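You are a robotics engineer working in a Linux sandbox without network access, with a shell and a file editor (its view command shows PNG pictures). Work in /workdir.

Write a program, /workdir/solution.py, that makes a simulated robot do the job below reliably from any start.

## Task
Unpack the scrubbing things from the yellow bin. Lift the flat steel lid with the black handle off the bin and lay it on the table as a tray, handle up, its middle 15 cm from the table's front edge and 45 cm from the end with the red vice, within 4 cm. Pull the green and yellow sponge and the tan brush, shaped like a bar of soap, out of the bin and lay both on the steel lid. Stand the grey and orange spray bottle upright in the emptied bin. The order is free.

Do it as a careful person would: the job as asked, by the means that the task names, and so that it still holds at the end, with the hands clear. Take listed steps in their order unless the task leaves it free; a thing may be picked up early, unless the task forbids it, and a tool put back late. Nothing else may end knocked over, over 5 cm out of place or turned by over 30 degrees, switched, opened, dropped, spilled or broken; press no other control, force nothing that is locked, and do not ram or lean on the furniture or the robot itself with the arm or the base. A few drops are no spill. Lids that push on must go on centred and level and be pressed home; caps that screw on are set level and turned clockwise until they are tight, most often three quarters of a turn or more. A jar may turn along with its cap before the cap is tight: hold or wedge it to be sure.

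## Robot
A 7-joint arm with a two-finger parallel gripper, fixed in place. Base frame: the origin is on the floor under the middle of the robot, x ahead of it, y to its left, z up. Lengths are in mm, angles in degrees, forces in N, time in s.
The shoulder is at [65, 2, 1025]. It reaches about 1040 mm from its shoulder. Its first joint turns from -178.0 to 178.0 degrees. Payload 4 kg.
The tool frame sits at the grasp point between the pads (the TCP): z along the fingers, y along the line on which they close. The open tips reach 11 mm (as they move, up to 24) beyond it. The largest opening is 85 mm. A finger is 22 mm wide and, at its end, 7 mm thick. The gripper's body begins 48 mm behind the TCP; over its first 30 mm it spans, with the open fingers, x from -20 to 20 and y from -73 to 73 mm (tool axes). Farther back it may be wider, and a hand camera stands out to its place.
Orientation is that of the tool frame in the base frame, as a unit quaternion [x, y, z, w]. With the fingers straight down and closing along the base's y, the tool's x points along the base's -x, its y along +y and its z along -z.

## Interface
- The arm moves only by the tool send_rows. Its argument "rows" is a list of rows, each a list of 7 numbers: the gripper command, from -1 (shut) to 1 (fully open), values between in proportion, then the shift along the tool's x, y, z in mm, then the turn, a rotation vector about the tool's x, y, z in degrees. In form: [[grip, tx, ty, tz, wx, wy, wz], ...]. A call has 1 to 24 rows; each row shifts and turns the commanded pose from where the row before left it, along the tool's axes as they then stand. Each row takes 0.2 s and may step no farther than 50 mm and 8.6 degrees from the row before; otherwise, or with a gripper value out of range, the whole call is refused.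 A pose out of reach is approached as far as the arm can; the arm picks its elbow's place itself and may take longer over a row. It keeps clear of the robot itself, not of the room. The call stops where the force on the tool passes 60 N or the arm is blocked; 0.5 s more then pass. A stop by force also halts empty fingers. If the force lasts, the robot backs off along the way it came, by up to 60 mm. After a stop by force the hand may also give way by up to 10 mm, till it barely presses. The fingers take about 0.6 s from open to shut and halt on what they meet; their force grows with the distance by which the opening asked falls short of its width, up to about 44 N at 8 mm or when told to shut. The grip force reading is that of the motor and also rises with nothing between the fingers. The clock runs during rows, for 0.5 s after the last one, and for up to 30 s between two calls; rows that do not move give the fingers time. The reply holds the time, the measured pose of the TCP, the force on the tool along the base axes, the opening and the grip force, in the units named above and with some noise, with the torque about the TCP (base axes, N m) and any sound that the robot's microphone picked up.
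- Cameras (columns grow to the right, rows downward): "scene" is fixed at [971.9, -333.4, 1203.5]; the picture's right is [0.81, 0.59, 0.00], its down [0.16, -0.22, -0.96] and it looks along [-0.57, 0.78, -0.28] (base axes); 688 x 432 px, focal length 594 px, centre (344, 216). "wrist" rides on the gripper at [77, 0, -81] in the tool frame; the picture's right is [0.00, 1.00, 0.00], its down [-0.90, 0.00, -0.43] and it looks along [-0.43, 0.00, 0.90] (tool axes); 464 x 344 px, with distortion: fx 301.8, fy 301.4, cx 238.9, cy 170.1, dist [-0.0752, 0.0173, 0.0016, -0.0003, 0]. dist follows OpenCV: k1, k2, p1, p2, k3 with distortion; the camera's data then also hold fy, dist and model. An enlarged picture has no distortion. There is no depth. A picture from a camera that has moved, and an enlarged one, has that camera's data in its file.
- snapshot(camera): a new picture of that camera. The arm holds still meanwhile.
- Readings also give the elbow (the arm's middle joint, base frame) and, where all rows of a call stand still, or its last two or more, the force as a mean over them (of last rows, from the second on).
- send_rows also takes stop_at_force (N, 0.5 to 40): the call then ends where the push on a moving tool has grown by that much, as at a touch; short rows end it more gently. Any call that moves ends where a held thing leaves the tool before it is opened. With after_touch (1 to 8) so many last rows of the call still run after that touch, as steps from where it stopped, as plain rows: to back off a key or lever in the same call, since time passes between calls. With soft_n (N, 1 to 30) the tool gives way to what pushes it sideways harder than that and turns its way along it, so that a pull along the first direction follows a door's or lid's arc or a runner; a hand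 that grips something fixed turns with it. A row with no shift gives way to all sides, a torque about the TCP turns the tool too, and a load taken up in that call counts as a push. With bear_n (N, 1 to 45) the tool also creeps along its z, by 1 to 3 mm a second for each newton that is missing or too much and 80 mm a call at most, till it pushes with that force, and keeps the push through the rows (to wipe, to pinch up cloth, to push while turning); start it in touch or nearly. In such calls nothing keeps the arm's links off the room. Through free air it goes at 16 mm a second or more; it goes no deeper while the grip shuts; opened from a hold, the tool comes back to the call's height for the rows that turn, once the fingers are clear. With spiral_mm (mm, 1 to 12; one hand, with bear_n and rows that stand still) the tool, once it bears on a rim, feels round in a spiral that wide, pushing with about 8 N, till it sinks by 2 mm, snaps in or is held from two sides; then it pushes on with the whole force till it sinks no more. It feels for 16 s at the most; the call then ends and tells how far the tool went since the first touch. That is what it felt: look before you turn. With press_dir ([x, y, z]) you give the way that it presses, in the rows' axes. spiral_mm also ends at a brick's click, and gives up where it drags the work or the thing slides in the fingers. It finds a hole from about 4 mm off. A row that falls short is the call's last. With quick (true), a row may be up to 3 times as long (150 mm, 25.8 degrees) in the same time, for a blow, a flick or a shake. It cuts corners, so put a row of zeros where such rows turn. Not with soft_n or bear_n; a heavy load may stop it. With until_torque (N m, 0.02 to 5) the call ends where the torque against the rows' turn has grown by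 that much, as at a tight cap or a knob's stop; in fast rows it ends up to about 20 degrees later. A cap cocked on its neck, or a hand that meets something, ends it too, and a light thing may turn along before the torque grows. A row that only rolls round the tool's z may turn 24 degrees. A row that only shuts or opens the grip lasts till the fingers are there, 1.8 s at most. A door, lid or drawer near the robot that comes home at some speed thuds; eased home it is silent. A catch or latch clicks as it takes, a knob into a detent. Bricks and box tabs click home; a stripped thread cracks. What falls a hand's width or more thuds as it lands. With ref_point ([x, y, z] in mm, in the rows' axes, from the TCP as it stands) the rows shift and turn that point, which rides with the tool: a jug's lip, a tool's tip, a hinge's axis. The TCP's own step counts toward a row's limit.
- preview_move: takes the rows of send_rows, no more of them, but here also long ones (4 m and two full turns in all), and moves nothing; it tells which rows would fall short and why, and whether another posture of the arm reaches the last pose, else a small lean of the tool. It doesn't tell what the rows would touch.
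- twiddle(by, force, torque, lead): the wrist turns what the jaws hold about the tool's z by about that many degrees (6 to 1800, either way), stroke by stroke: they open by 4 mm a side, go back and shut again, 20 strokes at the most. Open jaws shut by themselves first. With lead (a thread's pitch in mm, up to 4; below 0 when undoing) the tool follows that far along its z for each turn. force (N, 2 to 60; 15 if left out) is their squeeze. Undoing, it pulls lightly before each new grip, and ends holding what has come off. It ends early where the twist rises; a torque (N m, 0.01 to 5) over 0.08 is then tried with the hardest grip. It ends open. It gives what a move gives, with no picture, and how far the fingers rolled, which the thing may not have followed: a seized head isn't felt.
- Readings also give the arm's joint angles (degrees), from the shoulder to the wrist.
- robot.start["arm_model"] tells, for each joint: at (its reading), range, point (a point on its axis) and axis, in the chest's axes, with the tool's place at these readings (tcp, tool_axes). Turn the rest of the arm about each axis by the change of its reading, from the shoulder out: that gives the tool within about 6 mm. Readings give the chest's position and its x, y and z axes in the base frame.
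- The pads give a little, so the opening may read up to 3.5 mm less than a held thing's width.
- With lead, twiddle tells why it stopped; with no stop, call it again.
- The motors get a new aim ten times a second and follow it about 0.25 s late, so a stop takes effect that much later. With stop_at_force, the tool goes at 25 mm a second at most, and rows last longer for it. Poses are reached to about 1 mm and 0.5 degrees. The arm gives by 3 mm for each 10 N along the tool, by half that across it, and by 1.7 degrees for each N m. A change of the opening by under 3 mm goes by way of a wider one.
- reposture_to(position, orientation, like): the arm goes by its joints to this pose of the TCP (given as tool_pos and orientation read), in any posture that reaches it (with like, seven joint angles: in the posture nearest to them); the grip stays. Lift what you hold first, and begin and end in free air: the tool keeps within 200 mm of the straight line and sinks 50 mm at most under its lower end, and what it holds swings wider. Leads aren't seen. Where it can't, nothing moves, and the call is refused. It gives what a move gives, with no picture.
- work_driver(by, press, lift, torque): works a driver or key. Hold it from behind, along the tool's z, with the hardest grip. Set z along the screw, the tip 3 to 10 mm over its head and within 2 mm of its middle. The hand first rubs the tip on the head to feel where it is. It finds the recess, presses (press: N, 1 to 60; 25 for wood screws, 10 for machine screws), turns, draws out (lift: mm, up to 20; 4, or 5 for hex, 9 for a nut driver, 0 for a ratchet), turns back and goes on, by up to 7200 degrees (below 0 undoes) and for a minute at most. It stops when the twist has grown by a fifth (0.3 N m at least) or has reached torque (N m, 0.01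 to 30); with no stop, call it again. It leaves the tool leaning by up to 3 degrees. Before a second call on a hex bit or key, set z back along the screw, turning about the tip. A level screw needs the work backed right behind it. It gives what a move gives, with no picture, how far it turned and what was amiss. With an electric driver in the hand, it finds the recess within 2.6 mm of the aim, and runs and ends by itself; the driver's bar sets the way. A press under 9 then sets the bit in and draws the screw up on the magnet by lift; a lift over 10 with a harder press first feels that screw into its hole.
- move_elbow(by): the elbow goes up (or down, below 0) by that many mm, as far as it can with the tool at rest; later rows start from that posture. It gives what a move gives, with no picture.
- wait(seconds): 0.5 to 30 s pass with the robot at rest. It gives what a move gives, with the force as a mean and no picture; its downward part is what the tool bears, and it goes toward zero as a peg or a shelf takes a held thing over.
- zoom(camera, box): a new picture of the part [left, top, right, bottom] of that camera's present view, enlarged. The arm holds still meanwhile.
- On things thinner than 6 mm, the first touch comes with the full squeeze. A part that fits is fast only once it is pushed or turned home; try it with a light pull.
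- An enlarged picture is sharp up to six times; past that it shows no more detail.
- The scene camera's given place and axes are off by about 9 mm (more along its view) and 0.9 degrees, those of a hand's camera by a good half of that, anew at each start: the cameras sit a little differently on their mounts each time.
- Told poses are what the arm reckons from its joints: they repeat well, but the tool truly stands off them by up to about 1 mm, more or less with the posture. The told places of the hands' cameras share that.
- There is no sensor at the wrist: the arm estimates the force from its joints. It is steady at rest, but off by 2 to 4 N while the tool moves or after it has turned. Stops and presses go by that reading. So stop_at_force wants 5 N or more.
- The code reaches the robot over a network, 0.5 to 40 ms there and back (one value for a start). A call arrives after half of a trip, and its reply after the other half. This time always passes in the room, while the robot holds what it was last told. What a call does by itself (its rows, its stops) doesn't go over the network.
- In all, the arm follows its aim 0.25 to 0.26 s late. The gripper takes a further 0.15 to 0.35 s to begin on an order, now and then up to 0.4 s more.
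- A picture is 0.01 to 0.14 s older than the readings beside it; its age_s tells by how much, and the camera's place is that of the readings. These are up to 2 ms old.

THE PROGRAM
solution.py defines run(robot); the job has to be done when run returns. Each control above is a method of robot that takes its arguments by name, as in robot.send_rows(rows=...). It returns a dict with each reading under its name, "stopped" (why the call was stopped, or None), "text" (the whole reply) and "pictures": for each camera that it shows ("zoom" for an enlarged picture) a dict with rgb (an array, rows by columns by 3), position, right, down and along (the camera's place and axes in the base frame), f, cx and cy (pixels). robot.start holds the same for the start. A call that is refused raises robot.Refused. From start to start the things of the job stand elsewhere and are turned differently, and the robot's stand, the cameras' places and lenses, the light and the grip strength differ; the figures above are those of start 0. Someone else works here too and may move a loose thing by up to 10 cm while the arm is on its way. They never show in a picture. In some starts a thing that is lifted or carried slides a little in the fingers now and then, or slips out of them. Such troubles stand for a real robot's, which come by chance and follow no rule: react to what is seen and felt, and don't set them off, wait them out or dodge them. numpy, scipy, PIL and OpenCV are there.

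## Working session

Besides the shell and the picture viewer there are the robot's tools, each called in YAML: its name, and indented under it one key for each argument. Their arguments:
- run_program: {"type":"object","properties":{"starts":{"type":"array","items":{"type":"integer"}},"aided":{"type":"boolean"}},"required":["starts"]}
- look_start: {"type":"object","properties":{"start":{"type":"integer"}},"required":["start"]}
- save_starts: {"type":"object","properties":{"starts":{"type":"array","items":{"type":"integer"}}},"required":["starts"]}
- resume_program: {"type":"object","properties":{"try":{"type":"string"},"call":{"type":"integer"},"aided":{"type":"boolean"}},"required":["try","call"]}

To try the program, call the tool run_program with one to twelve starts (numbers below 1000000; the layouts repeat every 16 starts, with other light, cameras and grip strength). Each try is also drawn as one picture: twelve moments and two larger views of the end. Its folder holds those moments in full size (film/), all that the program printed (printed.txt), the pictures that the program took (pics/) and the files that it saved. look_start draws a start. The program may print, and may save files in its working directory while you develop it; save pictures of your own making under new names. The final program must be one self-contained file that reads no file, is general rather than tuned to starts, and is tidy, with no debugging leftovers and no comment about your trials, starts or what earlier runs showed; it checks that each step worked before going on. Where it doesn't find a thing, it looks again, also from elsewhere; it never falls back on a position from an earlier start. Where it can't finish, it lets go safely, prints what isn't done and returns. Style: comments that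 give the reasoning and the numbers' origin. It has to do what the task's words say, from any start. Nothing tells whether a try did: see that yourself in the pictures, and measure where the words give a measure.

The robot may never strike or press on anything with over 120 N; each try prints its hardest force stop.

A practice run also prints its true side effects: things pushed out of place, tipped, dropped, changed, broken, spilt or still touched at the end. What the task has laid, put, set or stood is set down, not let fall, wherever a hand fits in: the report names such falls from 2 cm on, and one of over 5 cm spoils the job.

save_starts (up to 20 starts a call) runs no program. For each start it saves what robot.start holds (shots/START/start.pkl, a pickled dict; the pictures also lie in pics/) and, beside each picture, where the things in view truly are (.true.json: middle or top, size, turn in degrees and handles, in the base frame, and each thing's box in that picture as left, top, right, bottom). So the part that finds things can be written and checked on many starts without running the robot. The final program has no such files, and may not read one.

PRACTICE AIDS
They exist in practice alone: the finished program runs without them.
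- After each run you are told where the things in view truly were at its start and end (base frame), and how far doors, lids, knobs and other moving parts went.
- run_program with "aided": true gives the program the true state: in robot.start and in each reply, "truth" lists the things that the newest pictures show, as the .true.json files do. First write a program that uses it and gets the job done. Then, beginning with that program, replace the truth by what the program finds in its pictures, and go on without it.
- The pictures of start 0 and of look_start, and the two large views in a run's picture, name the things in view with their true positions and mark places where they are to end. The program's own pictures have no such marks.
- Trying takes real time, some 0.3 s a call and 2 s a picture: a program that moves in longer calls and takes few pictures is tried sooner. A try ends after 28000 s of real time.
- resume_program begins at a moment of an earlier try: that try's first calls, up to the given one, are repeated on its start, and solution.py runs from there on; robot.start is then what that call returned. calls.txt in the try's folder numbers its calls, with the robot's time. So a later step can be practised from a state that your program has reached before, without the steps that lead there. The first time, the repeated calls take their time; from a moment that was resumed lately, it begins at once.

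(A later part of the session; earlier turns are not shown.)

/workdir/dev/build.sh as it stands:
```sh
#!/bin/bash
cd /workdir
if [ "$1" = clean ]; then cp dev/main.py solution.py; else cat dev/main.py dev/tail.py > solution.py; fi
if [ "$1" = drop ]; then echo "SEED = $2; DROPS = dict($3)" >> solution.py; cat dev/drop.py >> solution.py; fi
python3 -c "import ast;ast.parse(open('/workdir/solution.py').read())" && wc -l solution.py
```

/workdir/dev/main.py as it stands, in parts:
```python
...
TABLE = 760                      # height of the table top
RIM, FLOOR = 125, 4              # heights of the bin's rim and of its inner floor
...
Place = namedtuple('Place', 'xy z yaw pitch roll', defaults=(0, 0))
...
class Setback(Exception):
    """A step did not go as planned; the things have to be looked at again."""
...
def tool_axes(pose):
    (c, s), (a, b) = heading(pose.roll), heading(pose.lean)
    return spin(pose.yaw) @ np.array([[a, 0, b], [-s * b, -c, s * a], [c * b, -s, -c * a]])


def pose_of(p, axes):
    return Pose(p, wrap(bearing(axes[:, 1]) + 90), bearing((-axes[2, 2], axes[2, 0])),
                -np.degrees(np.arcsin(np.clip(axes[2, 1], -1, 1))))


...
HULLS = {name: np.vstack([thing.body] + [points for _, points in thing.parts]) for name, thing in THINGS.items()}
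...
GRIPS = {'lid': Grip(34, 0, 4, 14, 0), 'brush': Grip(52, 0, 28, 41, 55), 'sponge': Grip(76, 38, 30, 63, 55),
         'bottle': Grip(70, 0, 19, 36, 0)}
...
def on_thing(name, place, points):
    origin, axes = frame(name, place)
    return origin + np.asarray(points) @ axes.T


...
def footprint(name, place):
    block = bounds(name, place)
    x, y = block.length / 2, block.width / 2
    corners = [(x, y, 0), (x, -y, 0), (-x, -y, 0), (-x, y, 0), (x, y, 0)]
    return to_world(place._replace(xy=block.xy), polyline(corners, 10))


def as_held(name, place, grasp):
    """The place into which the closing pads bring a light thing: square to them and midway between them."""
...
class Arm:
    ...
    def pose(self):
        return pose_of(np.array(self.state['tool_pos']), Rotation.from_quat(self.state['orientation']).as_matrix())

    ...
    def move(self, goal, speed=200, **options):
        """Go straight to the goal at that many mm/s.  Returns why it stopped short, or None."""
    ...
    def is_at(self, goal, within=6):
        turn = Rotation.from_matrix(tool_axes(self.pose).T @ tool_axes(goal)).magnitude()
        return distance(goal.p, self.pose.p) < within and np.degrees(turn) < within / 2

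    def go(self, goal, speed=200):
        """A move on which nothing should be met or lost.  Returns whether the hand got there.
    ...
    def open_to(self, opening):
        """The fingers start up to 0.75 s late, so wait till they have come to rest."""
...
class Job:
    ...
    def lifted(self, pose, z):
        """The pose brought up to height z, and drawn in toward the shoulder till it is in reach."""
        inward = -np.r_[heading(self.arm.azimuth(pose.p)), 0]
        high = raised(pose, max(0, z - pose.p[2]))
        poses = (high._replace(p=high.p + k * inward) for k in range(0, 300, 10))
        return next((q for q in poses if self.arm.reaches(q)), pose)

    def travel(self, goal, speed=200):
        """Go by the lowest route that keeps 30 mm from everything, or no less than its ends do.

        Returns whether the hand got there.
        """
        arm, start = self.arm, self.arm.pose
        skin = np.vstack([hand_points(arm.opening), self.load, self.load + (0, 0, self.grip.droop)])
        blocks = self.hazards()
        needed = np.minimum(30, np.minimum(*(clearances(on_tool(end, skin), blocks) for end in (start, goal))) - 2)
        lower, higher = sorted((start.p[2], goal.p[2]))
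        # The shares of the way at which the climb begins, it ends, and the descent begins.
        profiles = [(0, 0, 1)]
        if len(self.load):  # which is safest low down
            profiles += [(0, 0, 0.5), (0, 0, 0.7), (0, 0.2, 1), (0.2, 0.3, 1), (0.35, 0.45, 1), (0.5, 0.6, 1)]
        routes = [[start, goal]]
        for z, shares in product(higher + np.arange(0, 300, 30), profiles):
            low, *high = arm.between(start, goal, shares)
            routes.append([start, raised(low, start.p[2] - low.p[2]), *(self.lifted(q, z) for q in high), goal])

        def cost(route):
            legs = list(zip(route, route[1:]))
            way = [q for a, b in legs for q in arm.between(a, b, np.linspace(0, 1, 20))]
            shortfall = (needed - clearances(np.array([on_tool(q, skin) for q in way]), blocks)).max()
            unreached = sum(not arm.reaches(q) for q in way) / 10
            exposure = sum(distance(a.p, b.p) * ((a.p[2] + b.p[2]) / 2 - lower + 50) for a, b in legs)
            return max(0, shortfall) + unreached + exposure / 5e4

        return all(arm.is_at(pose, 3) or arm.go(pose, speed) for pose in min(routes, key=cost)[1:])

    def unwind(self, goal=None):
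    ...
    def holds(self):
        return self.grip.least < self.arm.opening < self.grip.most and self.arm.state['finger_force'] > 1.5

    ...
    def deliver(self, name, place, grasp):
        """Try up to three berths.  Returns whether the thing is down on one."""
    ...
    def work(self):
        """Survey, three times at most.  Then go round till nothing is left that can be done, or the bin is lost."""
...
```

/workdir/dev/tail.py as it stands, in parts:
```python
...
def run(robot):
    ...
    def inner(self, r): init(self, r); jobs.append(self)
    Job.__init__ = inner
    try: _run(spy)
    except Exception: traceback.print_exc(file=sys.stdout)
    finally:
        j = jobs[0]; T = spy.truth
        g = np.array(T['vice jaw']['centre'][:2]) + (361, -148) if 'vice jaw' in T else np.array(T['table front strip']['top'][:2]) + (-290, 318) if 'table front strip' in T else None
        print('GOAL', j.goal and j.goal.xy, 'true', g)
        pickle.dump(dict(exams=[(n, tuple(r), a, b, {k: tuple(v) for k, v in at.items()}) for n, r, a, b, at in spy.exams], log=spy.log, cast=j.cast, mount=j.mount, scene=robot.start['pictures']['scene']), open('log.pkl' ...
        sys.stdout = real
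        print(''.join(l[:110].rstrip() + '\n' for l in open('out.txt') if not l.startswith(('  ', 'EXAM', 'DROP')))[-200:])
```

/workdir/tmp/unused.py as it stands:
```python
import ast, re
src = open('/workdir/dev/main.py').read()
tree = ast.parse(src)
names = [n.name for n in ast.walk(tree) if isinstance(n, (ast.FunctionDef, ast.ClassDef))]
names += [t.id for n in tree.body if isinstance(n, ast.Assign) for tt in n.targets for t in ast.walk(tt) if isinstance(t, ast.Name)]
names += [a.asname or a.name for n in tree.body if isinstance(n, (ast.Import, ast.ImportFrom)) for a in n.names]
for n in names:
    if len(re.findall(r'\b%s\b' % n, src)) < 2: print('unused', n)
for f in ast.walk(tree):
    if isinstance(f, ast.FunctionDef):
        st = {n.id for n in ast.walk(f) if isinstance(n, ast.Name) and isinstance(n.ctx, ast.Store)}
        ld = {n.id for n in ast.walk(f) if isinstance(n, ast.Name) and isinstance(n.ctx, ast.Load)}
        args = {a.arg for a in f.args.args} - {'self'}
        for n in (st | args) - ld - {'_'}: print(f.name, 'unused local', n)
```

```bash
cd /workdir && cat > dev/dangle.py <<'EOF'

# ======================= development only: go on from the moment at which the brush dangled
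def _run(robot):
    job = Job(robot); arm = job.arm
    job.cast = np.array([1.018, 1.0, 0.916]); job.mount = np.array([-0.11, 0.026, 5.278, -0.134, -0.313, -0.198])
    P = lambda x, y, z, yaw: Place(np.array([x, y], float), z, yaw)
    job.goal = P(257.4, 664.7, 760, 135)
    job.at = dict(lid=P(259, 666, 760, 135), bin=P(505, 415, 760, 235), sponge=P(481, 379, 764, 146), bottle=P(703, 258, 760, 36))
    place = P(537, 461, 764, 55)
    grasp = pose_of(np.array([538.8, 465.5, 793.6]), Rotation.from_quat([0.881, 0.463, 0.087, -0.044]).as_matrix())
    job.bottle_seen = True; job.grip = GRIPS['brush']; arm.grip = -1; name = 'brush'; job.tries['brush'] = 1
    solid = np.vstack([footprint(name, Place(np.zeros(2), 0, 0)), HULLS[name]])
    job.load = (on_thing(name, as_held(name, place, grasp), solid) - grasp.p) @ tool_axes(grasp)
    try:
        print('deliver', job.deliver(name, place, grasp), job.fallen)
    except Setback as why:
        print('setback', why); job.fallen.add(name)
    job.load = np.zeros((0, 3)); job.at.setdefault(name, place._replace(xy=arm.pose.p[:2]))
    arm.open_to(job.grip.open); arm.move(job.lifted(arm.pose, TABLE + RIM + 50), 100)
    job.work()
    print('undone', job.undone)
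EOF
cat dev/main.py dev/tail.py dev/dangle.py | sed "s/scene=robot.start\['pictures'\]\['scene'\]/scene=None/" > solution.py; python3 -c "import ast;ast.parse(open('/workdir/solution.py').read())"
```

```text
(no output)
```

resume_program:
  try: "029_start404"
  call: 70
  aided: true

```text
start 404: the program ran to its end; ended at 647 s after 174 calls; force stops 0; side effects: none; picture: runs/031_start404/film.png
truly, at the start (base frame, mm): bath lid middle [512.0, 428.0, 901.0], turned -124.0 degrees; table front strip top [551.0, 340.0, 760.0], turned -45.0 degrees; sponge middle [479.0, 378.0, 780.0]; degreaser spray middle [711.0, 265.0, 872.0], turned -146.0 degrees; degreaser spray trigger middle [736.0, 282.0, 940.0], turned to -0.0 degrees (shut 0.0, open 20.0); parts bin middle [504.0, 415.0, 822.0], turned -34.0 degrees
truly, at the end (base frame, mm): bath lid middle [258.0, 666.0, 776.0], turned -45.0 degrees; table front strip top [551.0, 340.0, 760.0], turned -45.0 degrees; sponge middle [190.0, 682.0, 782.0]; parts brush middle [296.0, 705.0, 784.0], turned -45.0 degrees; degreaser spray middle [509.0, 421.0, 876.0], turned -124.0 degrees; degreaser spray trigger middle [526.0, 446.0, 944.0], turned to -0.0 degrees (shut 0.0, open 20.0); parts bin middle [504.0, 416.0, 822.0], turned -34.0 degrees; phase wire middle [556.0, 600.0, 767.0]; phase wire middle [553.0, 603.0, 766.0]; phase wire middle [549.0, 606.0, 765.0]; brushed motor middle [604.0, 561.0, 779.0], turned 136.0 degrees
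truly, parts that move: degreaser spray trigger turns from 0 (shut) to 20 (open) degrees: -0 at the start, -0 to -0 on the way, -0 at the end; hollow-ended pulley turns from 0 (shut) to 360 (open) degrees: 0 at the start, 0 to 0 on the way, 0 at the end; brass gear turns from 0 (shut) to 360 (open) degrees: 0 at the start, 0 to 0 on the way, 0 at the end; large flanged pulley turns from 0 (shut) to 360 (open) degrees: 0 at the start, 0 to 0 on the way, 0 at the end; pinion turns from 0 (shut) to 360 (open) degrees: -0 at the start, -0 to -0 on the way, -0 at the end; vice jaw slides from 0 (shut) to 80 (open) mm: 0 at the start, 0 to 0 on the way, 0 at the end; vice screw bar turns from 0 (shut) to 200 (open) degrees: 0 at the start, 0 to 0 on the way, 0 at the end; motor bell turns from 0 (shut) to 360 (open) degrees: 0.1 at the start, 0.1 to 0.1 on the way, 0.1 at the end
setback the brush left the fingers
undone []
GOAL [257.4 664.7] true [261. 658.]
```

```bash
cd /workdir && cut -c1-200 runs/031_start404/out.txt | head -120
```

```text
  #1 t=176.1 _run/deliver/travel [532.5, 456.2, 1015.5] F [-1.2, -0.5, -1.5] w 0.0 18.8 [ 54  43  28  52 -24  78  24] E1328  
  #2 t=178.7 _run/deliver/travel [375.1, 544.8, 1015.3] F [1.6, -0.7, -0.6] w 0.0 18.9 [ 64  40  18  57 -20  77  48] E1348  
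  #3 t=181.6 _run/deliver/travel [219.3, 632.5, 892.9] F [2.1, -2.9, 2.1] w 0.0 19.0 [ 75  50   8  57 -18  69  71] E1291  
  #4 pic 0 _run/deliver/target_moved
    locate lid 760 0.61 (257 664 z760 y135 p0 r0) true ([257.0, 664.0, 776.0], -45.0)
  #5 t=188.6 _run/deliver/set_down/feel [218.6, 632.9, 790.9] F [-0.3, 1.2, 0.7] w 0.0 14.5 [ 74  57   6  64 -18  56  74] E1254  
  #6 t=189.7 _run/deliver/set_down/feel [218.7, 633.1, 790.9] F [1.0, -0.3, 0.4] w 0.0 19.0 [ 74  57   6  64 -18  56  74] E1254 stopped in row 2: the force on the tool changed by as much as was asked;
  #7 t=190.7 _run/deliver/set_down/feel [218.9, 633.0, 790.9] F [-0.5, -1.1, 0.0] w 0.0 19.3 [ 74  57   6  64 -18  56  74] E1253 stopped in row 3: the force on the tool changed by as much as was asked
setback the brush left the fingers
  #8 t=192.4 _run/open_to [218.5, 633.0, 790.4] F [0.2, 0.0, -2.1] w 52.5 0.1 [ 74  57   6  64 -18  56  74] E1253  
      truth bath lid [257.0, 664.0, 775.0] -> [258.0, 666.0, 776.0] -45.0 0 rel [ 40.  33. -14.]
  #9 t=195.2 _run [218.7, 632.4, 936.1] F [-0.9, 1.6, 0.6] w 52.5 0.0 [ 74  48   7  53 -16  74  70] E1303  
  #10 t=198.2 _run/find/look/travel [245.8, 620.0, 1129.1] F [-3.5, 0.5, -1.6] w 52.5 0.1 [ 83  36  24  46 -17  83   8] E1364  
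  #11 t=199.7 _run/find/look/open_to [245.8, 620.0, 1129.0] F [-4.1, 0.4, -1.5] w 85.3 0.1 [ 83  36  24  46 -17  83   8] E1364  
  #12 pic 1 _run/find/look
    locate lid 885 0.30 (264 659 z885 y134 p0 r0) true ([258.0, 666.0, 776.0], -45.0)
    locate lid 760 0.99 (260 667 z760 y135 p0 r0) true ([258.0, 666.0, 776.0], -45.0)
  #13 t=206.6 _run/find/find/look/travel [364.0, 284.2, 1089.7] F [-4.8, 0.3, 0.2] w 85.3 0.1 [ 77 -15  26 128  30  22 -30] E1430  
  #14 pic 2 _run/find/find/look
  #15 t=209.0 _run/find/find/look/travel [470.8, 381.9, 1128.6] F [-5.0, 0.5, -2.0] w 85.3 0.0 [ 69  24  44  69 -21  76  14] E1408  
  #16 pic 3 _run/find/find/look
    locate bin 760 0.68 (505 416 z760 y236 p0 r0) true ([504.0, 416.0, 822.0], -34.0)
  #17 t=214.4 _run/find/search/look/travel [207.2, 586.5, 1209.2] F [-2.1, -1.3, -0.9] w 85.3 0.1 [ 87  32  31  36 -20  96   8] E1378  
  #18 pic 4 _run/find/search/look
  #19 REPOSTURE t=219.4 [433.4, 593.2, 1099.8] [ 40  52  -7  28 -33  90  75] E1284 
  #20 t=221.3 _run/find/search/examine/examine/look/travel [448.7, 618.2, 1039.2] F [-3.6, -0.8, 0.5] w 85.3 0.0 [ 41  58  -8  28 -33  86  78] E1249  
  #21 pic 5 _run/find/search/examine/examine/look
  #22 t=223.1 _run/find/search/examine/examine/look/unwind/travel [433.0, 592.7, 1099.4] F [-1.7, -0.4, -3.8] w 85.3 0.1 [ 40  52  -8  29 -32  90  75] E1285  
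  #23 REPOSTURE t=231.0 [227.9, 679.9, 1100.6] [101  53  40  30   6  88 -67] E1273 
  #24 t=232.8 _run/find/search/examine/examine/look/travel [235.5, 708.9, 1037.5] F [-4.3, 0.1, -0.8] w 85.3 0.1 [100  58  39  31   5  82 -70] E1241  
  #25 pic 6 _run/find/search/examine/examine/look
  #26 t=234.7 _run/find/search/examine/examine/look/unwind/travel [228.1, 679.7, 1100.7] F [-4.0, 0.2, -2.7] w 85.3 0.0 [102  52  39  32   7  86 -68] E1279  
  #27 REPOSTURE t=239.0 [335.4, 648.1, 1099.7] [ 72  46  19  30 -15  87   5] E1313 
  #28 t=240.0 _run/find/search/examine/examine/look/travel [343.4, 666.5, 1078.1] F [-2.9, -1.8, -0.9] w 85.3 0.1 [ 71  51  18  25 -16  88   4] E1290  
  #29 pic 7 _run/find/search/examine/examine/look
    free brush 0.30 (382 772 z760 y166 p-55 r148)
    free brush 0.40 (386 779 z760 y124 p68 r-93)
    free brush 0.42 (376 771 z760 y124 p66 r88)
    free brush 0.34 (394 768 z760 y128 p45 r-13)
    free brush 0.35 (386 776 z760 y127 p46 r166)
    free brush 0.40 (380 767 z760 y-22 p78 r-76)
    free brush 0.41 (379 766 z760 y162 p-78 r72)
    free brush 0.40 (390 777 z760 y-174 p-73 r-149)
    free brush 0.34 (389 767 z760 y-3 p68 r-147)
    free brush 0.42 (375 771 z760 y123 p67 r88)
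    free brush 0.40 (386 779 z760 y123 p67 r-94)
    free brush 0.41 (379 766 z760 y164 p-78 r69)
    free brush 0.42 (375 771 z760 y124 p67 r87)
EXAM brush (386 766 z762 y170 p-45 r90) False true (511, 475, 781, -117.0, 77)
  #30 REPOSTURE t=260.8 [327.6, 482.2, 1129.7] [ 22  30 -29  70 -28  76  84] E1393 
  #31 pic 8 _run/find/search/look
  REFUSED it found no way there; nothing moved
  #32 REPOSTURE t=266.9 [320.1, 450.2, 1100.0] [59 16 -2 81  1 65  0] E1430 
  #33 t=271.7 _run/find/search/look/travel [51.3, 553.2, 1130.6] F [-4.1, -0.2, 1.6] w 85.3 0.0 [  96   30  -30   70   56   91 -100] E1390  
  #34 pic 9 _run/find/search/look
  #35 REPOSTURE t=278.9 [470.4, 383.1, 1209.9] [ 55  23  23  51 -11  90   7] E1409 
  #36 pic 10 _run/find/search/look
  #37 REPOSTURE t=285.1 [539.4, 347.1, 1099.5] [  7  35 -22  62 -23  77  80] E1373 
  #38 t=286.9 _run/find/search/examine/examine/look/travel [539.1, 345.8, 1047.9] F [-2.0, -0.3, 0.1] w 85.3 0.3 [  6  36 -22  69 -24  70  84] E1367  
  #39 pic 11 _run/find/search/examine/examine/look
  #40 t=288.7 _run/find/search/examine/examine/look/unwind/travel [538.8, 346.4, 1100.2] F [-3.0, 0.7, 0.5] w 85.3 0.0 [  7  35 -22  62 -23  78  80] E1372  
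  #41 REPOSTURE t=297.4 [391.0, 489.9, 1099.9] [ 83  33  18  63  26  78 -80] E1376 
  #42 t=299.2 _run/find/search/examine/examine/look/travel [390.8, 491.1, 1047.7] F [-4.7, -0.2, 0.3] w 85.3 0.0 [ 85  35  20  70  26  70 -86] E1369  
  #43 pic 12 _run/find/search/examine/examine/look
  #44 t=301.0 _run/find/search/examine/examine/look/unwind/travel [390.6, 491.1, 1099.7] F [-4.5, 1.6, -0.2] w 85.3 0.0 [ 84  33  20  63  25  78 -81] E1376  
  #45 REPOSTURE t=306.0 [481.2, 436.0, 1100.1] [53 28 12 63 -7 72  4] E1396 
  #46 t=307.0 _run/find/search/examine/examine/look/travel [482.1, 435.6, 1076.0] F [-3.4, -0.7, -1.7] w 85.3 0.0 [52 28 12 68 -7 67  5] E1395  
  #47 pic 13 _run/find/search/examine/examine/look
    free brush 0.44 (515 473 z760 y59 p-31 r-84)
    free brush 0.54 (514 476 z760 y63 p0 r-82)
    free brush 0.44 (514 471 z760 y60 p-41 r-84)
    free brush 0.51 (502 482 z760 y63 p0 r98)
    free brush 0.50 (515 475 z760 y65 p13 r-83)
    free brush 0.37 (663 281 z765 y127 p-65 r10)
    free brush 0.42 (503 481 z772 y62 p1 r-169)
    free brush 0.37 (676 266 z762 y142 p-65 r-179)
    free brush 0.33 (677 266 z764 y131 p-64 r-95)
    free brush 0.54 (514 476 z760 y63 p0 r-83)
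    free brush 0.44 (514 471 z760 y60 p-41 r-84)
    free brush 0.51 (502 482 z760 y63 p1 r98)
    free brush 0.47 (504 481 z760 y62 p1 r86)
EXAM brush (515 470 z762 y60 p-45 r-90) (514 476 z760 y63 p0 r-82) true (511, 475, 781, -117.0, 77)
  #48 REPOSTURE t=335.7 [511.7, 472.1, 1100.3] [ 51  45  20  30 -17  96 -75] E1320 
  #49 t=338.1 _run/drag_clear/approach/travel [511.9, 472.5, 954.8] F [-2.3, -0.4, -2.2] w 85.3 0.1 [ 54  45  19  59 -17  69 -71] E1323  
  #50 t=340.2 _run/drag_clear/open_to [512.0, 472.5, 955.0] F [-2.6, -0.2, -2.8] w 0.0 18.2 [ 54  44  19  59 -17  69 -71] E1323  
  #51 t=345.5 _run/drag_clear/feel [510.5, 471.9, 852.2] F [-1.7, -0.1, 1.3] w 0.0 18.3 [ 53  50  17  68 -18  55 -68] E1296  
  #52 t=346.8 _run/drag_clear/feel [510.2, 471.7, 834.3] F [1.8, -0.8, 1.3] w 0.0 17.8 [ 53  51  16  69 -19  52 -68] E1289  
  #53 t=348.6 _run/drag_clear [511.8, 472.8, 825.8] F [-0.4, 2.9, -0.2] w 0.0 17.8 [ 53  52  16  69 -19  52 -68] E1283 stopped in row 5: the force on the tool changed by as much as was asked; the comm
      truth parts brush [511.0, 475.0, 781.0] -> [512.0, 476.0, 781.0] -117.0 78 rel [  0.   3. -45.]
  #54 t=349.3 _run/drag_clear [511.8, 472.0, 825.6] F [-1.3, 3.2, 0.1] w 0.0 18.3 [ 53  52  16  69 -19  52 -68] E1283  
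      truth parts brush [512.0, 476.0, 781.0] -> [512.0, 475.0, 781.0] -117.0 77 rel [  0.   3. -45.]
  #55 t=351.6 _run/drag_clear [528.4, 449.3, 824.0] F [-1.8, 1.7, -0.6] w 0.0 18.8 [ 50  51  15  71 -19  51 -65] E1286  
      truth parts brush [512.0, 475.0, 781.0] -> [528.0, 455.0, 782.0] -116.0 90 rel [ -0.   6. -42.]
  #56 t=353.9 _run [527.9, 449.8, 934.4] F [-1.1, 1.9, -1.2] w 0.0 17.6 [ 50  45  17  62 -17  65 -68] E1323  
  #57 t=356.3 _run/find/look/unwind/travel [528.0, 449.6, 1100.1] F [-2.1, 0.6, -1.3] w 0.0 18.0 [ 48  44  17  33 -16  94 -72] E1328  
  #58 REPOSTURE t=360.9 [245.3, 621.2, 1129.2] [ 81  36  19  45 -13  83   6] E1366 
  #59 t=363.1 _run/find/look/open_to [245.8, 621.0, 1129.5] F [-1.4, 1.1, -1.3] w 84.8 0.2 [ 81  36  19  45 -13  83   6] E1366  
  #60 pic 14 _run/find/look
    locate lid 885 0.26 (267 649 z885 y137 p0 r0) true ([258.0, 666.0, 776.0], -45.0)
    locate lid 760 0.99 (260 667 z760 y135 p0 r0) true ([258.0, 666.0, 776.0], -45.0)
  #61 t=370.3 _run/find/find/look/travel [363.8, 284.8, 1086.7] F [-1.8, 1.9, -0.5] w 84.8 0.0 [ 73 -15  24 128  26  21 -26] E1433  
  #62 pic 15 _run/find/find/look
  #63 t=372.6 _run/find/find/look/travel [470.7, 383.0, 1129.8] F [-1.4, 1.3, -2.1] w 84.8 0.0 [ 69  24  43  69 -20  76  14] E1408  
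  #64 pic 16 _run/find/find/look
    locate bin 760 0.68 (505 416 z760 y236 p0 r0) true ([504.0, 416.0, 822.0], -34.0)
  #65 t=376.6 _run/find/search/look/travel [495.4, 419.5, 1209.3] F [-2.1, 0.8, -0.9] w 84.8 0.0 [ 58  32  40  38 -26  96  10] E1377  
  #66 pic 17 _run/find/search/look
  #67 REPOSTURE t=382.4 [551.9, 329.9, 1100.2] [  6  35 -21  62 -23  78  80] E1373 
  #68 t=384.4 _run/find/search/examine/examine/look/travel [551.7, 329.1, 1016.6] F [0.1, 0.8, 0.5] w 84.8 0.0 [  4  37 -22  73 -24  66  87] E1360  
  #69 pic 18 _run/find/search/examine/examine/look
  #70 t=386.4 _run/find/search/examine/examine/look/unwind/travel [552.0, 330.1, 1100.8] F [-1.0, 0.7, -0.7] w 84.8 0.1 [  5  35 -22  62 -23  77  80] E1371  
  #71 REPOSTURE t=395.1 [409.4, 478.1, 1099.7] [ 82  33  22  63  24  78 -80] E1375 
  #72 t=397.1 _run/find/search/examine/examine/look/travel [408.8, 478.2, 1017.6] F [-2.2, 2.0, -0.4] w 84.8 0.1 [ 84  36  22  74  25  66 -87] E1364  
  #73 pic 19 _run/find/search/examine/examine/look
  #74 t=399.2 _run/find/search/examine/examine/look/unwind/travel [409.3, 478.3, 1100.8] F [-2.3, 2.1, -0.8] w 84.8 0.1 [ 82  33  21  63  24  78 -80] E1374  
  #75 REPOSTURE t=404.2 [498.0, 420.5, 1100.2] [ 53  28  17  63 -10  72   6] E1395 
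  #76 t=406.0 _run/find/search/examine/examine/look/travel [497.8, 420.8, 1044.5] F [-1.6, 0.4, -1.0] w 84.8 0.0 [ 53  29  16  72 -10  62   7] E1393  
  #77 pic 20 _run/find/search/examine/examine/look
    free brush 0.61 (529 455 z760 y64 p0 r-83)
    free brush 0.61 (529 455 z760 y64 p-0 r-84)
```

View /workdir/runs/031_start404/film.png

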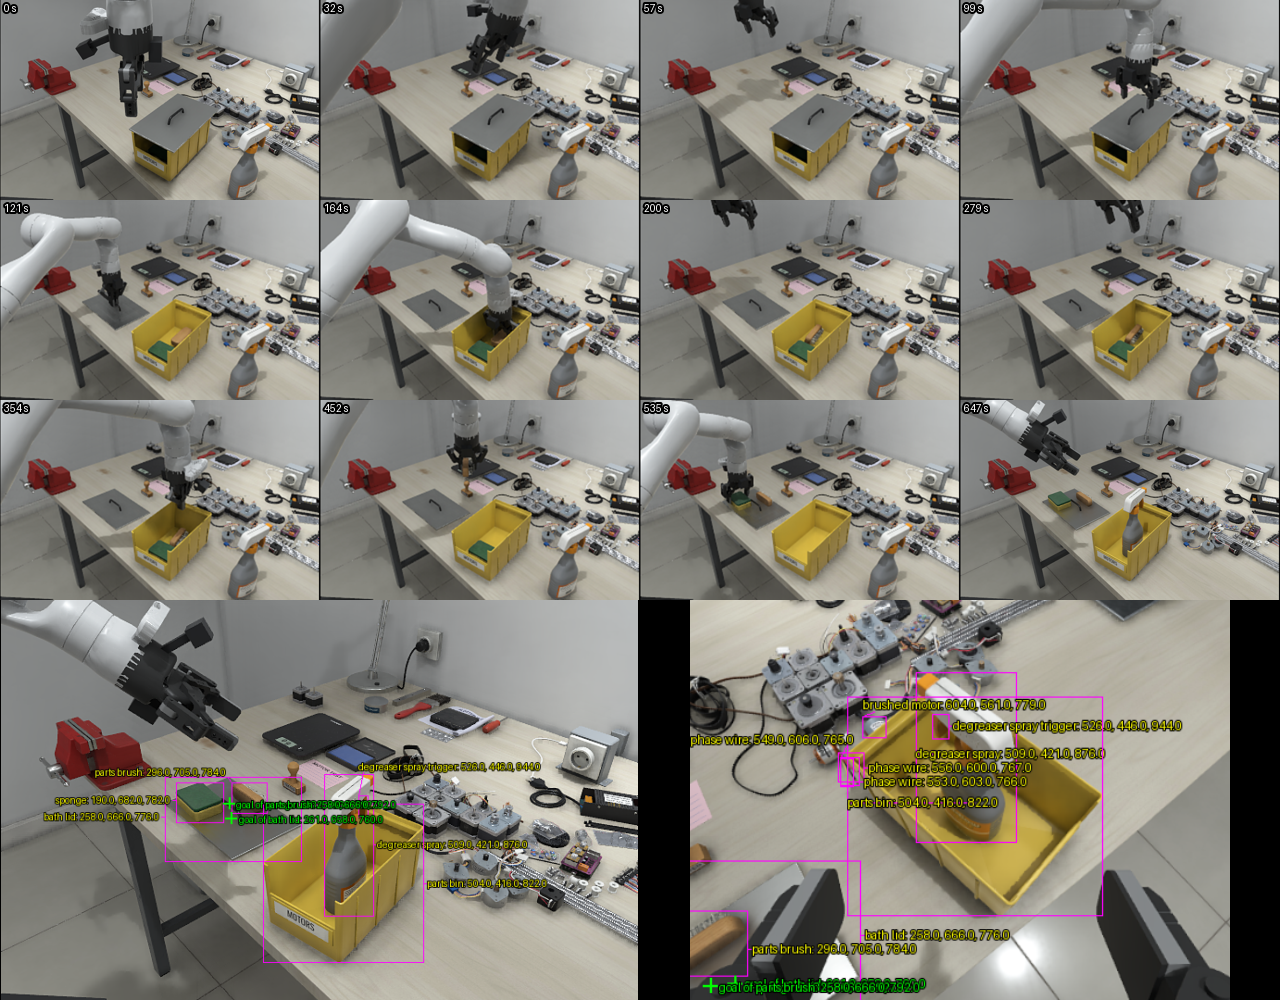

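```bash
cd /workdir && cut -c1-200 runs/031_start404/out.txt | sed -n 121,230p | grep -v "free brush"
```

```text
EXAM brush (533 454 z762 y65 p0 r-90) (530 455 z764 y64 p0 r-90) true (528, 455, 782, -116.0, 90)
  #78 t=427.1 _run/take/approach/travel [526.1, 444.0, 949.0] F [-3.0, 0.9, -0.6] w 84.8 0.1 [ 47  37  10  75 -15  50  24] E1360  
  #79 t=428.6 _run/take/open_to [526.0, 444.4, 949.7] F [-2.6, 0.8, -1.1] w 57.5 0.1 [ 47  37  10  75 -15  50  24] E1360  
  #80 pic 21 _run/take/still_there
    still 0.66 [-1.  0.  0.] 0.0
  #81 t=434.0 _run/take/feel [526.6, 444.9, 845.2] F [1.4, 0.3, 0.1] w 57.5 0.0 [ 45  44   7  83 -17  35  27] E1326  
  #82 t=435.1 _run/take/feel [526.6, 445.2, 831.7] F [-1.0, 0.2, 0.4] w 57.5 0.0 [ 45  45   6  84 -17  34  27] E1320  
  #83 pic 22 _run/take/still_there
    still 0.57 [-1.  1.  0.] 0.0
  #84 t=437.6 _run/take/feel [524.8, 445.0, 794.7] F [1.2, 0.4, 1.0] w 57.5 0.1 [ 44  49   4  85 -17  29  29] E1303  
  #85 t=439.1 _run/take/open_to [524.7, 445.2, 795.0] F [1.4, -0.5, -0.2] w 34.0 24.0 [ 44  48   4  85 -17  29  29] E1303  
      truth parts brush [528.0, 455.0, 782.0] -> [530.0, 454.0, 782.0] -124.0 90 rel [  5.   9. -13.]
  #86 t=440.2 _run/take/open_to [524.7, 445.2, 795.0] F [1.6, -0.6, -0.3] w 34.0 23.6 [ 44  48   4  85 -17  29  29] E1303  
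  #87 t=442.1 _run/carry [521.1, 438.3, 838.9] F [0.2, 0.7, -0.8] w 34.0 23.7 [ 44  44   6  85 -16  33  27] E1328  
      truth parts brush [530.0, 454.0, 782.0] -> [526.0, 448.0, 826.0] -125.0 90 rel [  5.  10. -13.]
  #88 t=444.8 _run/carry [520.1, 438.9, 948.5] F [-0.7, 0.6, -1.0] w 34.0 23.8 [ 47  36  10  77 -14  49  23] E1364  
      truth parts brush [526.0, 448.0, 826.0] -> [526.0, 448.0, 936.0] -125.0 90 rel [  6.   9. -12.]
  #89 t=449.1 _run/carry/deliver/travel [520.2, 438.5, 1008.9] F [-0.3, 1.9, -1.4] w 34.0 23.6 [ 47  33  10  71 -12  58  21] E1376  
      truth parts brush [526.0, 448.0, 936.0] -> [526.0, 447.0, 996.0] -125.0 90 rel [  6.   8. -13.]
  #90 t=451.6 _run/carry/deliver/travel [411.9, 567.7, 1007.7] F [1.7, -0.3, 0.1] w 34.0 23.6 [ 51  41  -2  56 -12  69  46] E1341  
      truth parts brush [526.0, 447.0, 996.0] -> [410.0, 579.0, 995.0] -85.0 90 rel [ -2.  11. -13.]
  #91 t=454.4 _run/carry/deliver/travel [304.4, 696.4, 892.6] F [3.9, -1.1, 0.5] w 34.0 23.4 [ 61  67 -11  25  -8  82  71] E1190  
      truth parts brush [410.0, 579.0, 995.0] -> [296.0, 704.0, 872.0] -45.0 90 rel [ -8.   8. -21.]
  #92 pic 23 _run/carry/deliver/target_moved
    locate lid 760 0.81 (260 666 z760 y135 p0 r0) true ([258.0, 666.0, 776.0], -45.0)
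  #93 t=460.7 _run/carry/deliver/set_down/feel [303.9, 697.6, 805.9] F [-1.2, -0.2, -1.9] w 34.0 24.0 [ 60  70 -12  34  -8  70  74] E1169 stopped in row 23: the force on the tool changed by as much as
      truth parts brush [296.0, 704.0, 872.0] -> [295.0, 705.0, 786.0] -45.0 90 rel [ -9.   7. -20.]
  #94 t=461.9 _run/carry/deliver/set_down/feel [304.7, 697.5, 804.8] F [1.0, 0.9, 0.2] w 34.0 23.4 [ 60  71 -12  33  -8  71  74] E1166 stopped in row 4: the force on the tool changed by as much as was
  #95 t=463.4 _run/open_to [304.7, 697.4, 804.8] F [0.4, 0.9, 0.7] w 58.0 0.0 [ 60  71 -12  33  -8  71  74] E1166  
  #96 t=466.0 _run [297.3, 677.9, 935.2] F [1.5, -0.1, 2.0] w 58.0 0.1 [ 60  61 -12  30  -7  83  70] E1228  
  #97 t=468.3 _run/find/look/unwind/travel [272.9, 611.9, 1099.7] F [0.3, -0.1, 1.0] w 58.0 0.0 [ 59  48 -14  28  -8  98  66] E1310  
  #98 REPOSTURE t=472.1 [246.4, 621.2, 1129.4] [ 80  35  18  45 -13  83   6] E1367 
  #99 t=473.9 _run/find/look/open_to [246.4, 621.1, 1129.4] F [-0.5, 2.4, 1.1] w 85.3 0.0 [ 80  35  18  45 -13  83   6] E1367  
  #100 pic 24 _run/find/look
    locate lid 885 0.33 (518 692 z885 y68 p0 r0) true ([258.0, 666.0, 776.0], -45.0)
    locate lid 760 0.98 (260 667 z760 y135 p0 r0) true ([258.0, 666.0, 776.0], -45.0)
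  #101 t=480.5 _run/find/find/look/travel [362.4, 284.1, 1090.7] F [-2.7, 1.2, 1.6] w 85.3 0.1 [ 74 -15  23 128  29  23 -28] E1432  
  #102 pic 25 _run/find/find/look
  #103 t=482.8 _run/find/find/look/travel [470.5, 383.2, 1129.3] F [-3.6, 0.3, -0.2] w 85.3 0.1 [ 68  24  42  69 -19  76  14] E1409  
  #104 pic 26 _run/find/find/look
    locate bin 760 0.67 (506 416 z760 y236 p0 r0) true ([504.0, 416.0, 822.0], -34.0)
  #105 pic 27 _run/find/look
    locate sponge 762 0.96 (481 380 z762 y146 p0 r0) true ([479.0, 380.0, 780.0], None)
  #106 REPOSTURE t=492.7 [445.5, 360.6, 1099.8] [ 39  41   0  38  -8 112 108] E1341 
  #107 t=495.0 _run/take/approach/travel [474.0, 388.5, 950.1] F [1.2, 2.1, 1.9] w 85.3 0.0 [ 38  48  -2  51  -7  91 110] E1304  
  #108 t=496.5 _run/take/open_to [474.0, 388.5, 950.1] F [0.2, 2.1, 1.4] w 76.0 0.1 [ 38  48  -2  51  -7  91 110] E1304  
  #109 pic 28 _run/take/still_there
    still 0.88 [1. 1. 0.] 0.0
  #110 t=502.0 _run/take/feel [474.0, 389.3, 846.3] F [-0.1, -0.2, -0.2] w 76.0 0.0 [ 38  54  -2  60  -6  77 110] E1275  
  #111 t=503.1 _run/take/feel [474.3, 389.4, 833.5] F [2.0, -1.6, -0.6] w 76.0 0.1 [ 38  54  -3  61  -6  75 111] E1269  
  #112 pic 29 _run/take/still_there
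    still 0.43 [2. 1. 0.] -1.3
  #113 t=505.5 _run/take/feel [474.2, 387.8, 795.6] F [-0.3, 1.4, -1.3] w 76.0 0.0 [ 38  57  -3  62  -5  72 111] E1252  
  #114 t=507.2 _run/take/open_to [474.8, 388.7, 798.8] F [0.2, -0.2, 1.9] w 41.2 7.5 [ 38  57  -3  63  -5  72 111] E1254  
  #115 t=508.4 _run/take/open_to [474.8, 388.7, 798.8] F [0.0, -0.3, 2.1] w 41.2 7.7 [ 38  57  -3  63  -5  72 111] E1254  
  #116 t=510.1 _run/carry [474.2, 387.6, 837.6] F [-0.6, 1.5, 0.1] w 40.7 6.2 [ 38  54  -3  61  -5  76 110] E1270  
      truth sponge [479.0, 381.0, 780.0] -> [478.0, 380.0, 814.0] None None rel [  4.  -8. -24.]
  #117 t=513.0 _run/carry [475.0, 387.2, 950.8] F [-1.0, 1.0, -0.4] w 40.7 5.5 [ 38  49  -2  51  -6  92 109] E1302  
      truth sponge [478.0, 380.0, 814.0] -> [479.0, 379.0, 927.0] None None rel [  4.  -8. -24.]
  #118 t=517.3 _run/carry/deliver/travel [474.5, 386.9, 1010.9] F [-0.7, 0.9, -0.4] w 40.7 6.2 [ 37  48  -3  42  -6 101 108] E1308  
      truth sponge [479.0, 379.0, 927.0] -> [478.0, 379.0, 987.0] None None rel [  4.  -8. -24.]
  #119 t=520.2 _run/carry/deliver/travel [328.4, 537.6, 1009.5] F [0.0, 2.7, 0.8] w 40.7 6.0 [ 57  46  -2  46 -10  92  84] E1320  
      truth sponge [478.0, 379.0, 987.0] -> [332.0, 530.0, 985.0] None None rel [  4.  -8. -24.]
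  #120 t=523.4 _run/carry/deliver/travel [183.0, 688.6, 893.2] F [0.3, 0.9, -0.5] w 40.7 6.2 [75 58 -1 41 -9 76 61] E1246  
      truth sponge [332.0, 530.0, 985.0] -> [187.0, 682.0, 869.0] None None rel [  4.  -7. -24.]
  #121 pic 30 _run/carry/deliver/target_moved
    locate lid 760 0.64 (260 666 z760 y135 p0 r0) true ([258.0, 666.0, 776.0], -45.0)
  #122 t=530.0 _run/carry/deliver/set_down/feel [184.3, 688.9, 805.7] F [-0.7, -1.4, 2.9] w 40.7 7.2 [ 76  63   0  48 -10  65  63] E1217 stopped in row 23: the force on the tool changed by as much as 
      truth sponge [187.0, 682.0, 869.0] -> [188.0, 682.0, 784.0] None None rel [  4.  -7. -22.]
  #123 t=531.6 _run/carry/deliver/set_down/feel [183.5, 688.9, 800.1] F [0.8, 0.0, 4.4] w 41.2 7.9 [ 76  63   0  48 -10  64  63] E1216 stopped in row 5: the force on the tool changed by as much as was
      truth sponge [188.0, 682.0, 784.0] -> [188.0, 682.0, 782.0] None None rel [  4.  -7. -18.]
  #124 t=533.0 _run/carry/deliver/set_down/feel [183.7, 689.3, 799.0] F [-1.8, -1.1, 4.8] w 41.6 8.5 [ 75  63  -1  49 -10  63  64] E1217 stopped in row 5: the force on the tool changed by as much as w
  #125 t=534.9 _run/open_to [184.0, 689.1, 799.0] F [-0.9, 1.8, -0.4] w 76.4 0.1 [ 75  63  -1  49 -10  63  64] E1217  
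      truth sponge [188.0, 682.0, 782.0] -> [190.0, 682.0, 782.0] None None rel [  6.  -7. -17.]
  #126 t=537.4 _run [182.8, 688.7, 932.4] F [-0.3, 1.7, 0.1] w 76.4 0.1 [75 58 -1 35 -9 82 60] E1251  
  #127 t=540.4 _run/find/look/travel [247.0, 621.4, 1129.0] F [-4.1, 1.7, -0.6] w 76.4 0.1 [ 79  36  14  45 -10  83   5] E1366  
  #128 t=541.9 _run/find/look/open_to [246.9, 621.4, 1129.1] F [-3.0, 0.7, -0.2] w 85.3 0.0 [ 79  36  14  45 -10  83   5] E1366  
  #129 pic 31 _run/find/look
    locate lid 885 0.28 (254 660 z885 y137 p0 r0) true ([258.0, 666.0, 776.0], -45.0)
    locate lid 760 0.95 (260 668 z760 y135 p0 r0) true ([258.0, 666.0, 776.0], -45.0)
  #130 pic 32 _run/find/look
    locate sponge 762 0.81 (191 684 z762 y132 p0 r0) true ([190.0, 682.0, 782.0], None)
  #131 pic 33 _run/find/look
    locate brush 762 0.72 (299 708 z762 y136 p0 r-90) true ([296.0, 705.0, 784.0], -45.0)
  #132 t=550.4 _run/find/look/travel [362.4, 284.4, 1089.0] F [-4.4, 2.4, -0.7] w 85.3 0.0 [ 69 -14  20 128  24  21 -24] E1432  
  #133 pic 34 _run/find/look
  #134 t=552.6 _run/find/look/travel [472.1, 382.8, 1129.4] F [-4.5, 0.9, 0.1] w 85.3 0.1 [ 66  23  38  68 -18  75  13] E1409  
  #135 pic 35 _run/find/look
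    locate bin 760 0.68 (505 416 z760 y236 p0 r0) true ([504.0, 416.0, 822.0], -34.0)
  #136 t=559.2 _run/find/look/travel [612.7, 119.1, 1096.3] F [-3.5, 2.6, 0.3] w 85.3 0.0 [ -5  20   9  95 -61  61  99] E1421  
  #137 pic 36 _run/find/look
  #138 REPOSTURE t=569.1 [542.0, 295.9, 1100.3] [ 86  23  45  95  38  47 -83] E1410 
  #139 t=570.1 _run/find/look/travel [542.3, 295.0, 1096.1] F [-3.6, 2.9, 1.9] w 85.3 0.0 [ 86  23  45  96  39  46 -83] E1410  
  #140 pic 37 _run/find/look
    locate bottle 762 0.40 (703 259 z762 y37 p0 r0) true ([711.0, 265.0, 872.0], -146.0)
    free bottle 0.44 (704 259 z760 y36 p0 r0)
  #141 t=579.6 _run/take/approach/travel [703.4, 258.6, 1013.8] F [-3.4, 0.9, 0.4] w 85.3 0.1 [18 51 -9 34  5 85 13] E1288  
  #142 t=581.1 _run/take/open_to [703.1, 258.6, 1014.2] F [-4.2, 1.1, -0.5] w 70.3 0.1 [18 51 -9 34  5 85 13] E1288  
  #143 pic 38 _run/take/still_there
```

```bash
cd /workdir && python3 - <<'EOF'
p='dev/main.py'; s=open(p).read()
old="""        return all(arm.is_at(pose, 3) or arm.go(pose, speed) for pose in min(routes, key=cost)[1:])
"""
new="""        for pose in min(routes, key=cost)[1:]:
            if not (arm.is_at(pose, 3) or arm.go(pose, speed)):
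                return False
            if len(self.load) and not self.holds():  # no stop tells of a loss between two calls
                raise Setback('the fingers are empty')
        return True
"""
assert old in s
open(p,'w').write(s.replace(old,new))
EOF
cp dev/main.py dev/main_032.py; awk 'length>120' dev/main.py; python3 tmp/unused.py; dev/build.sh clean
```

```text
unused run
1482 solution.py
```

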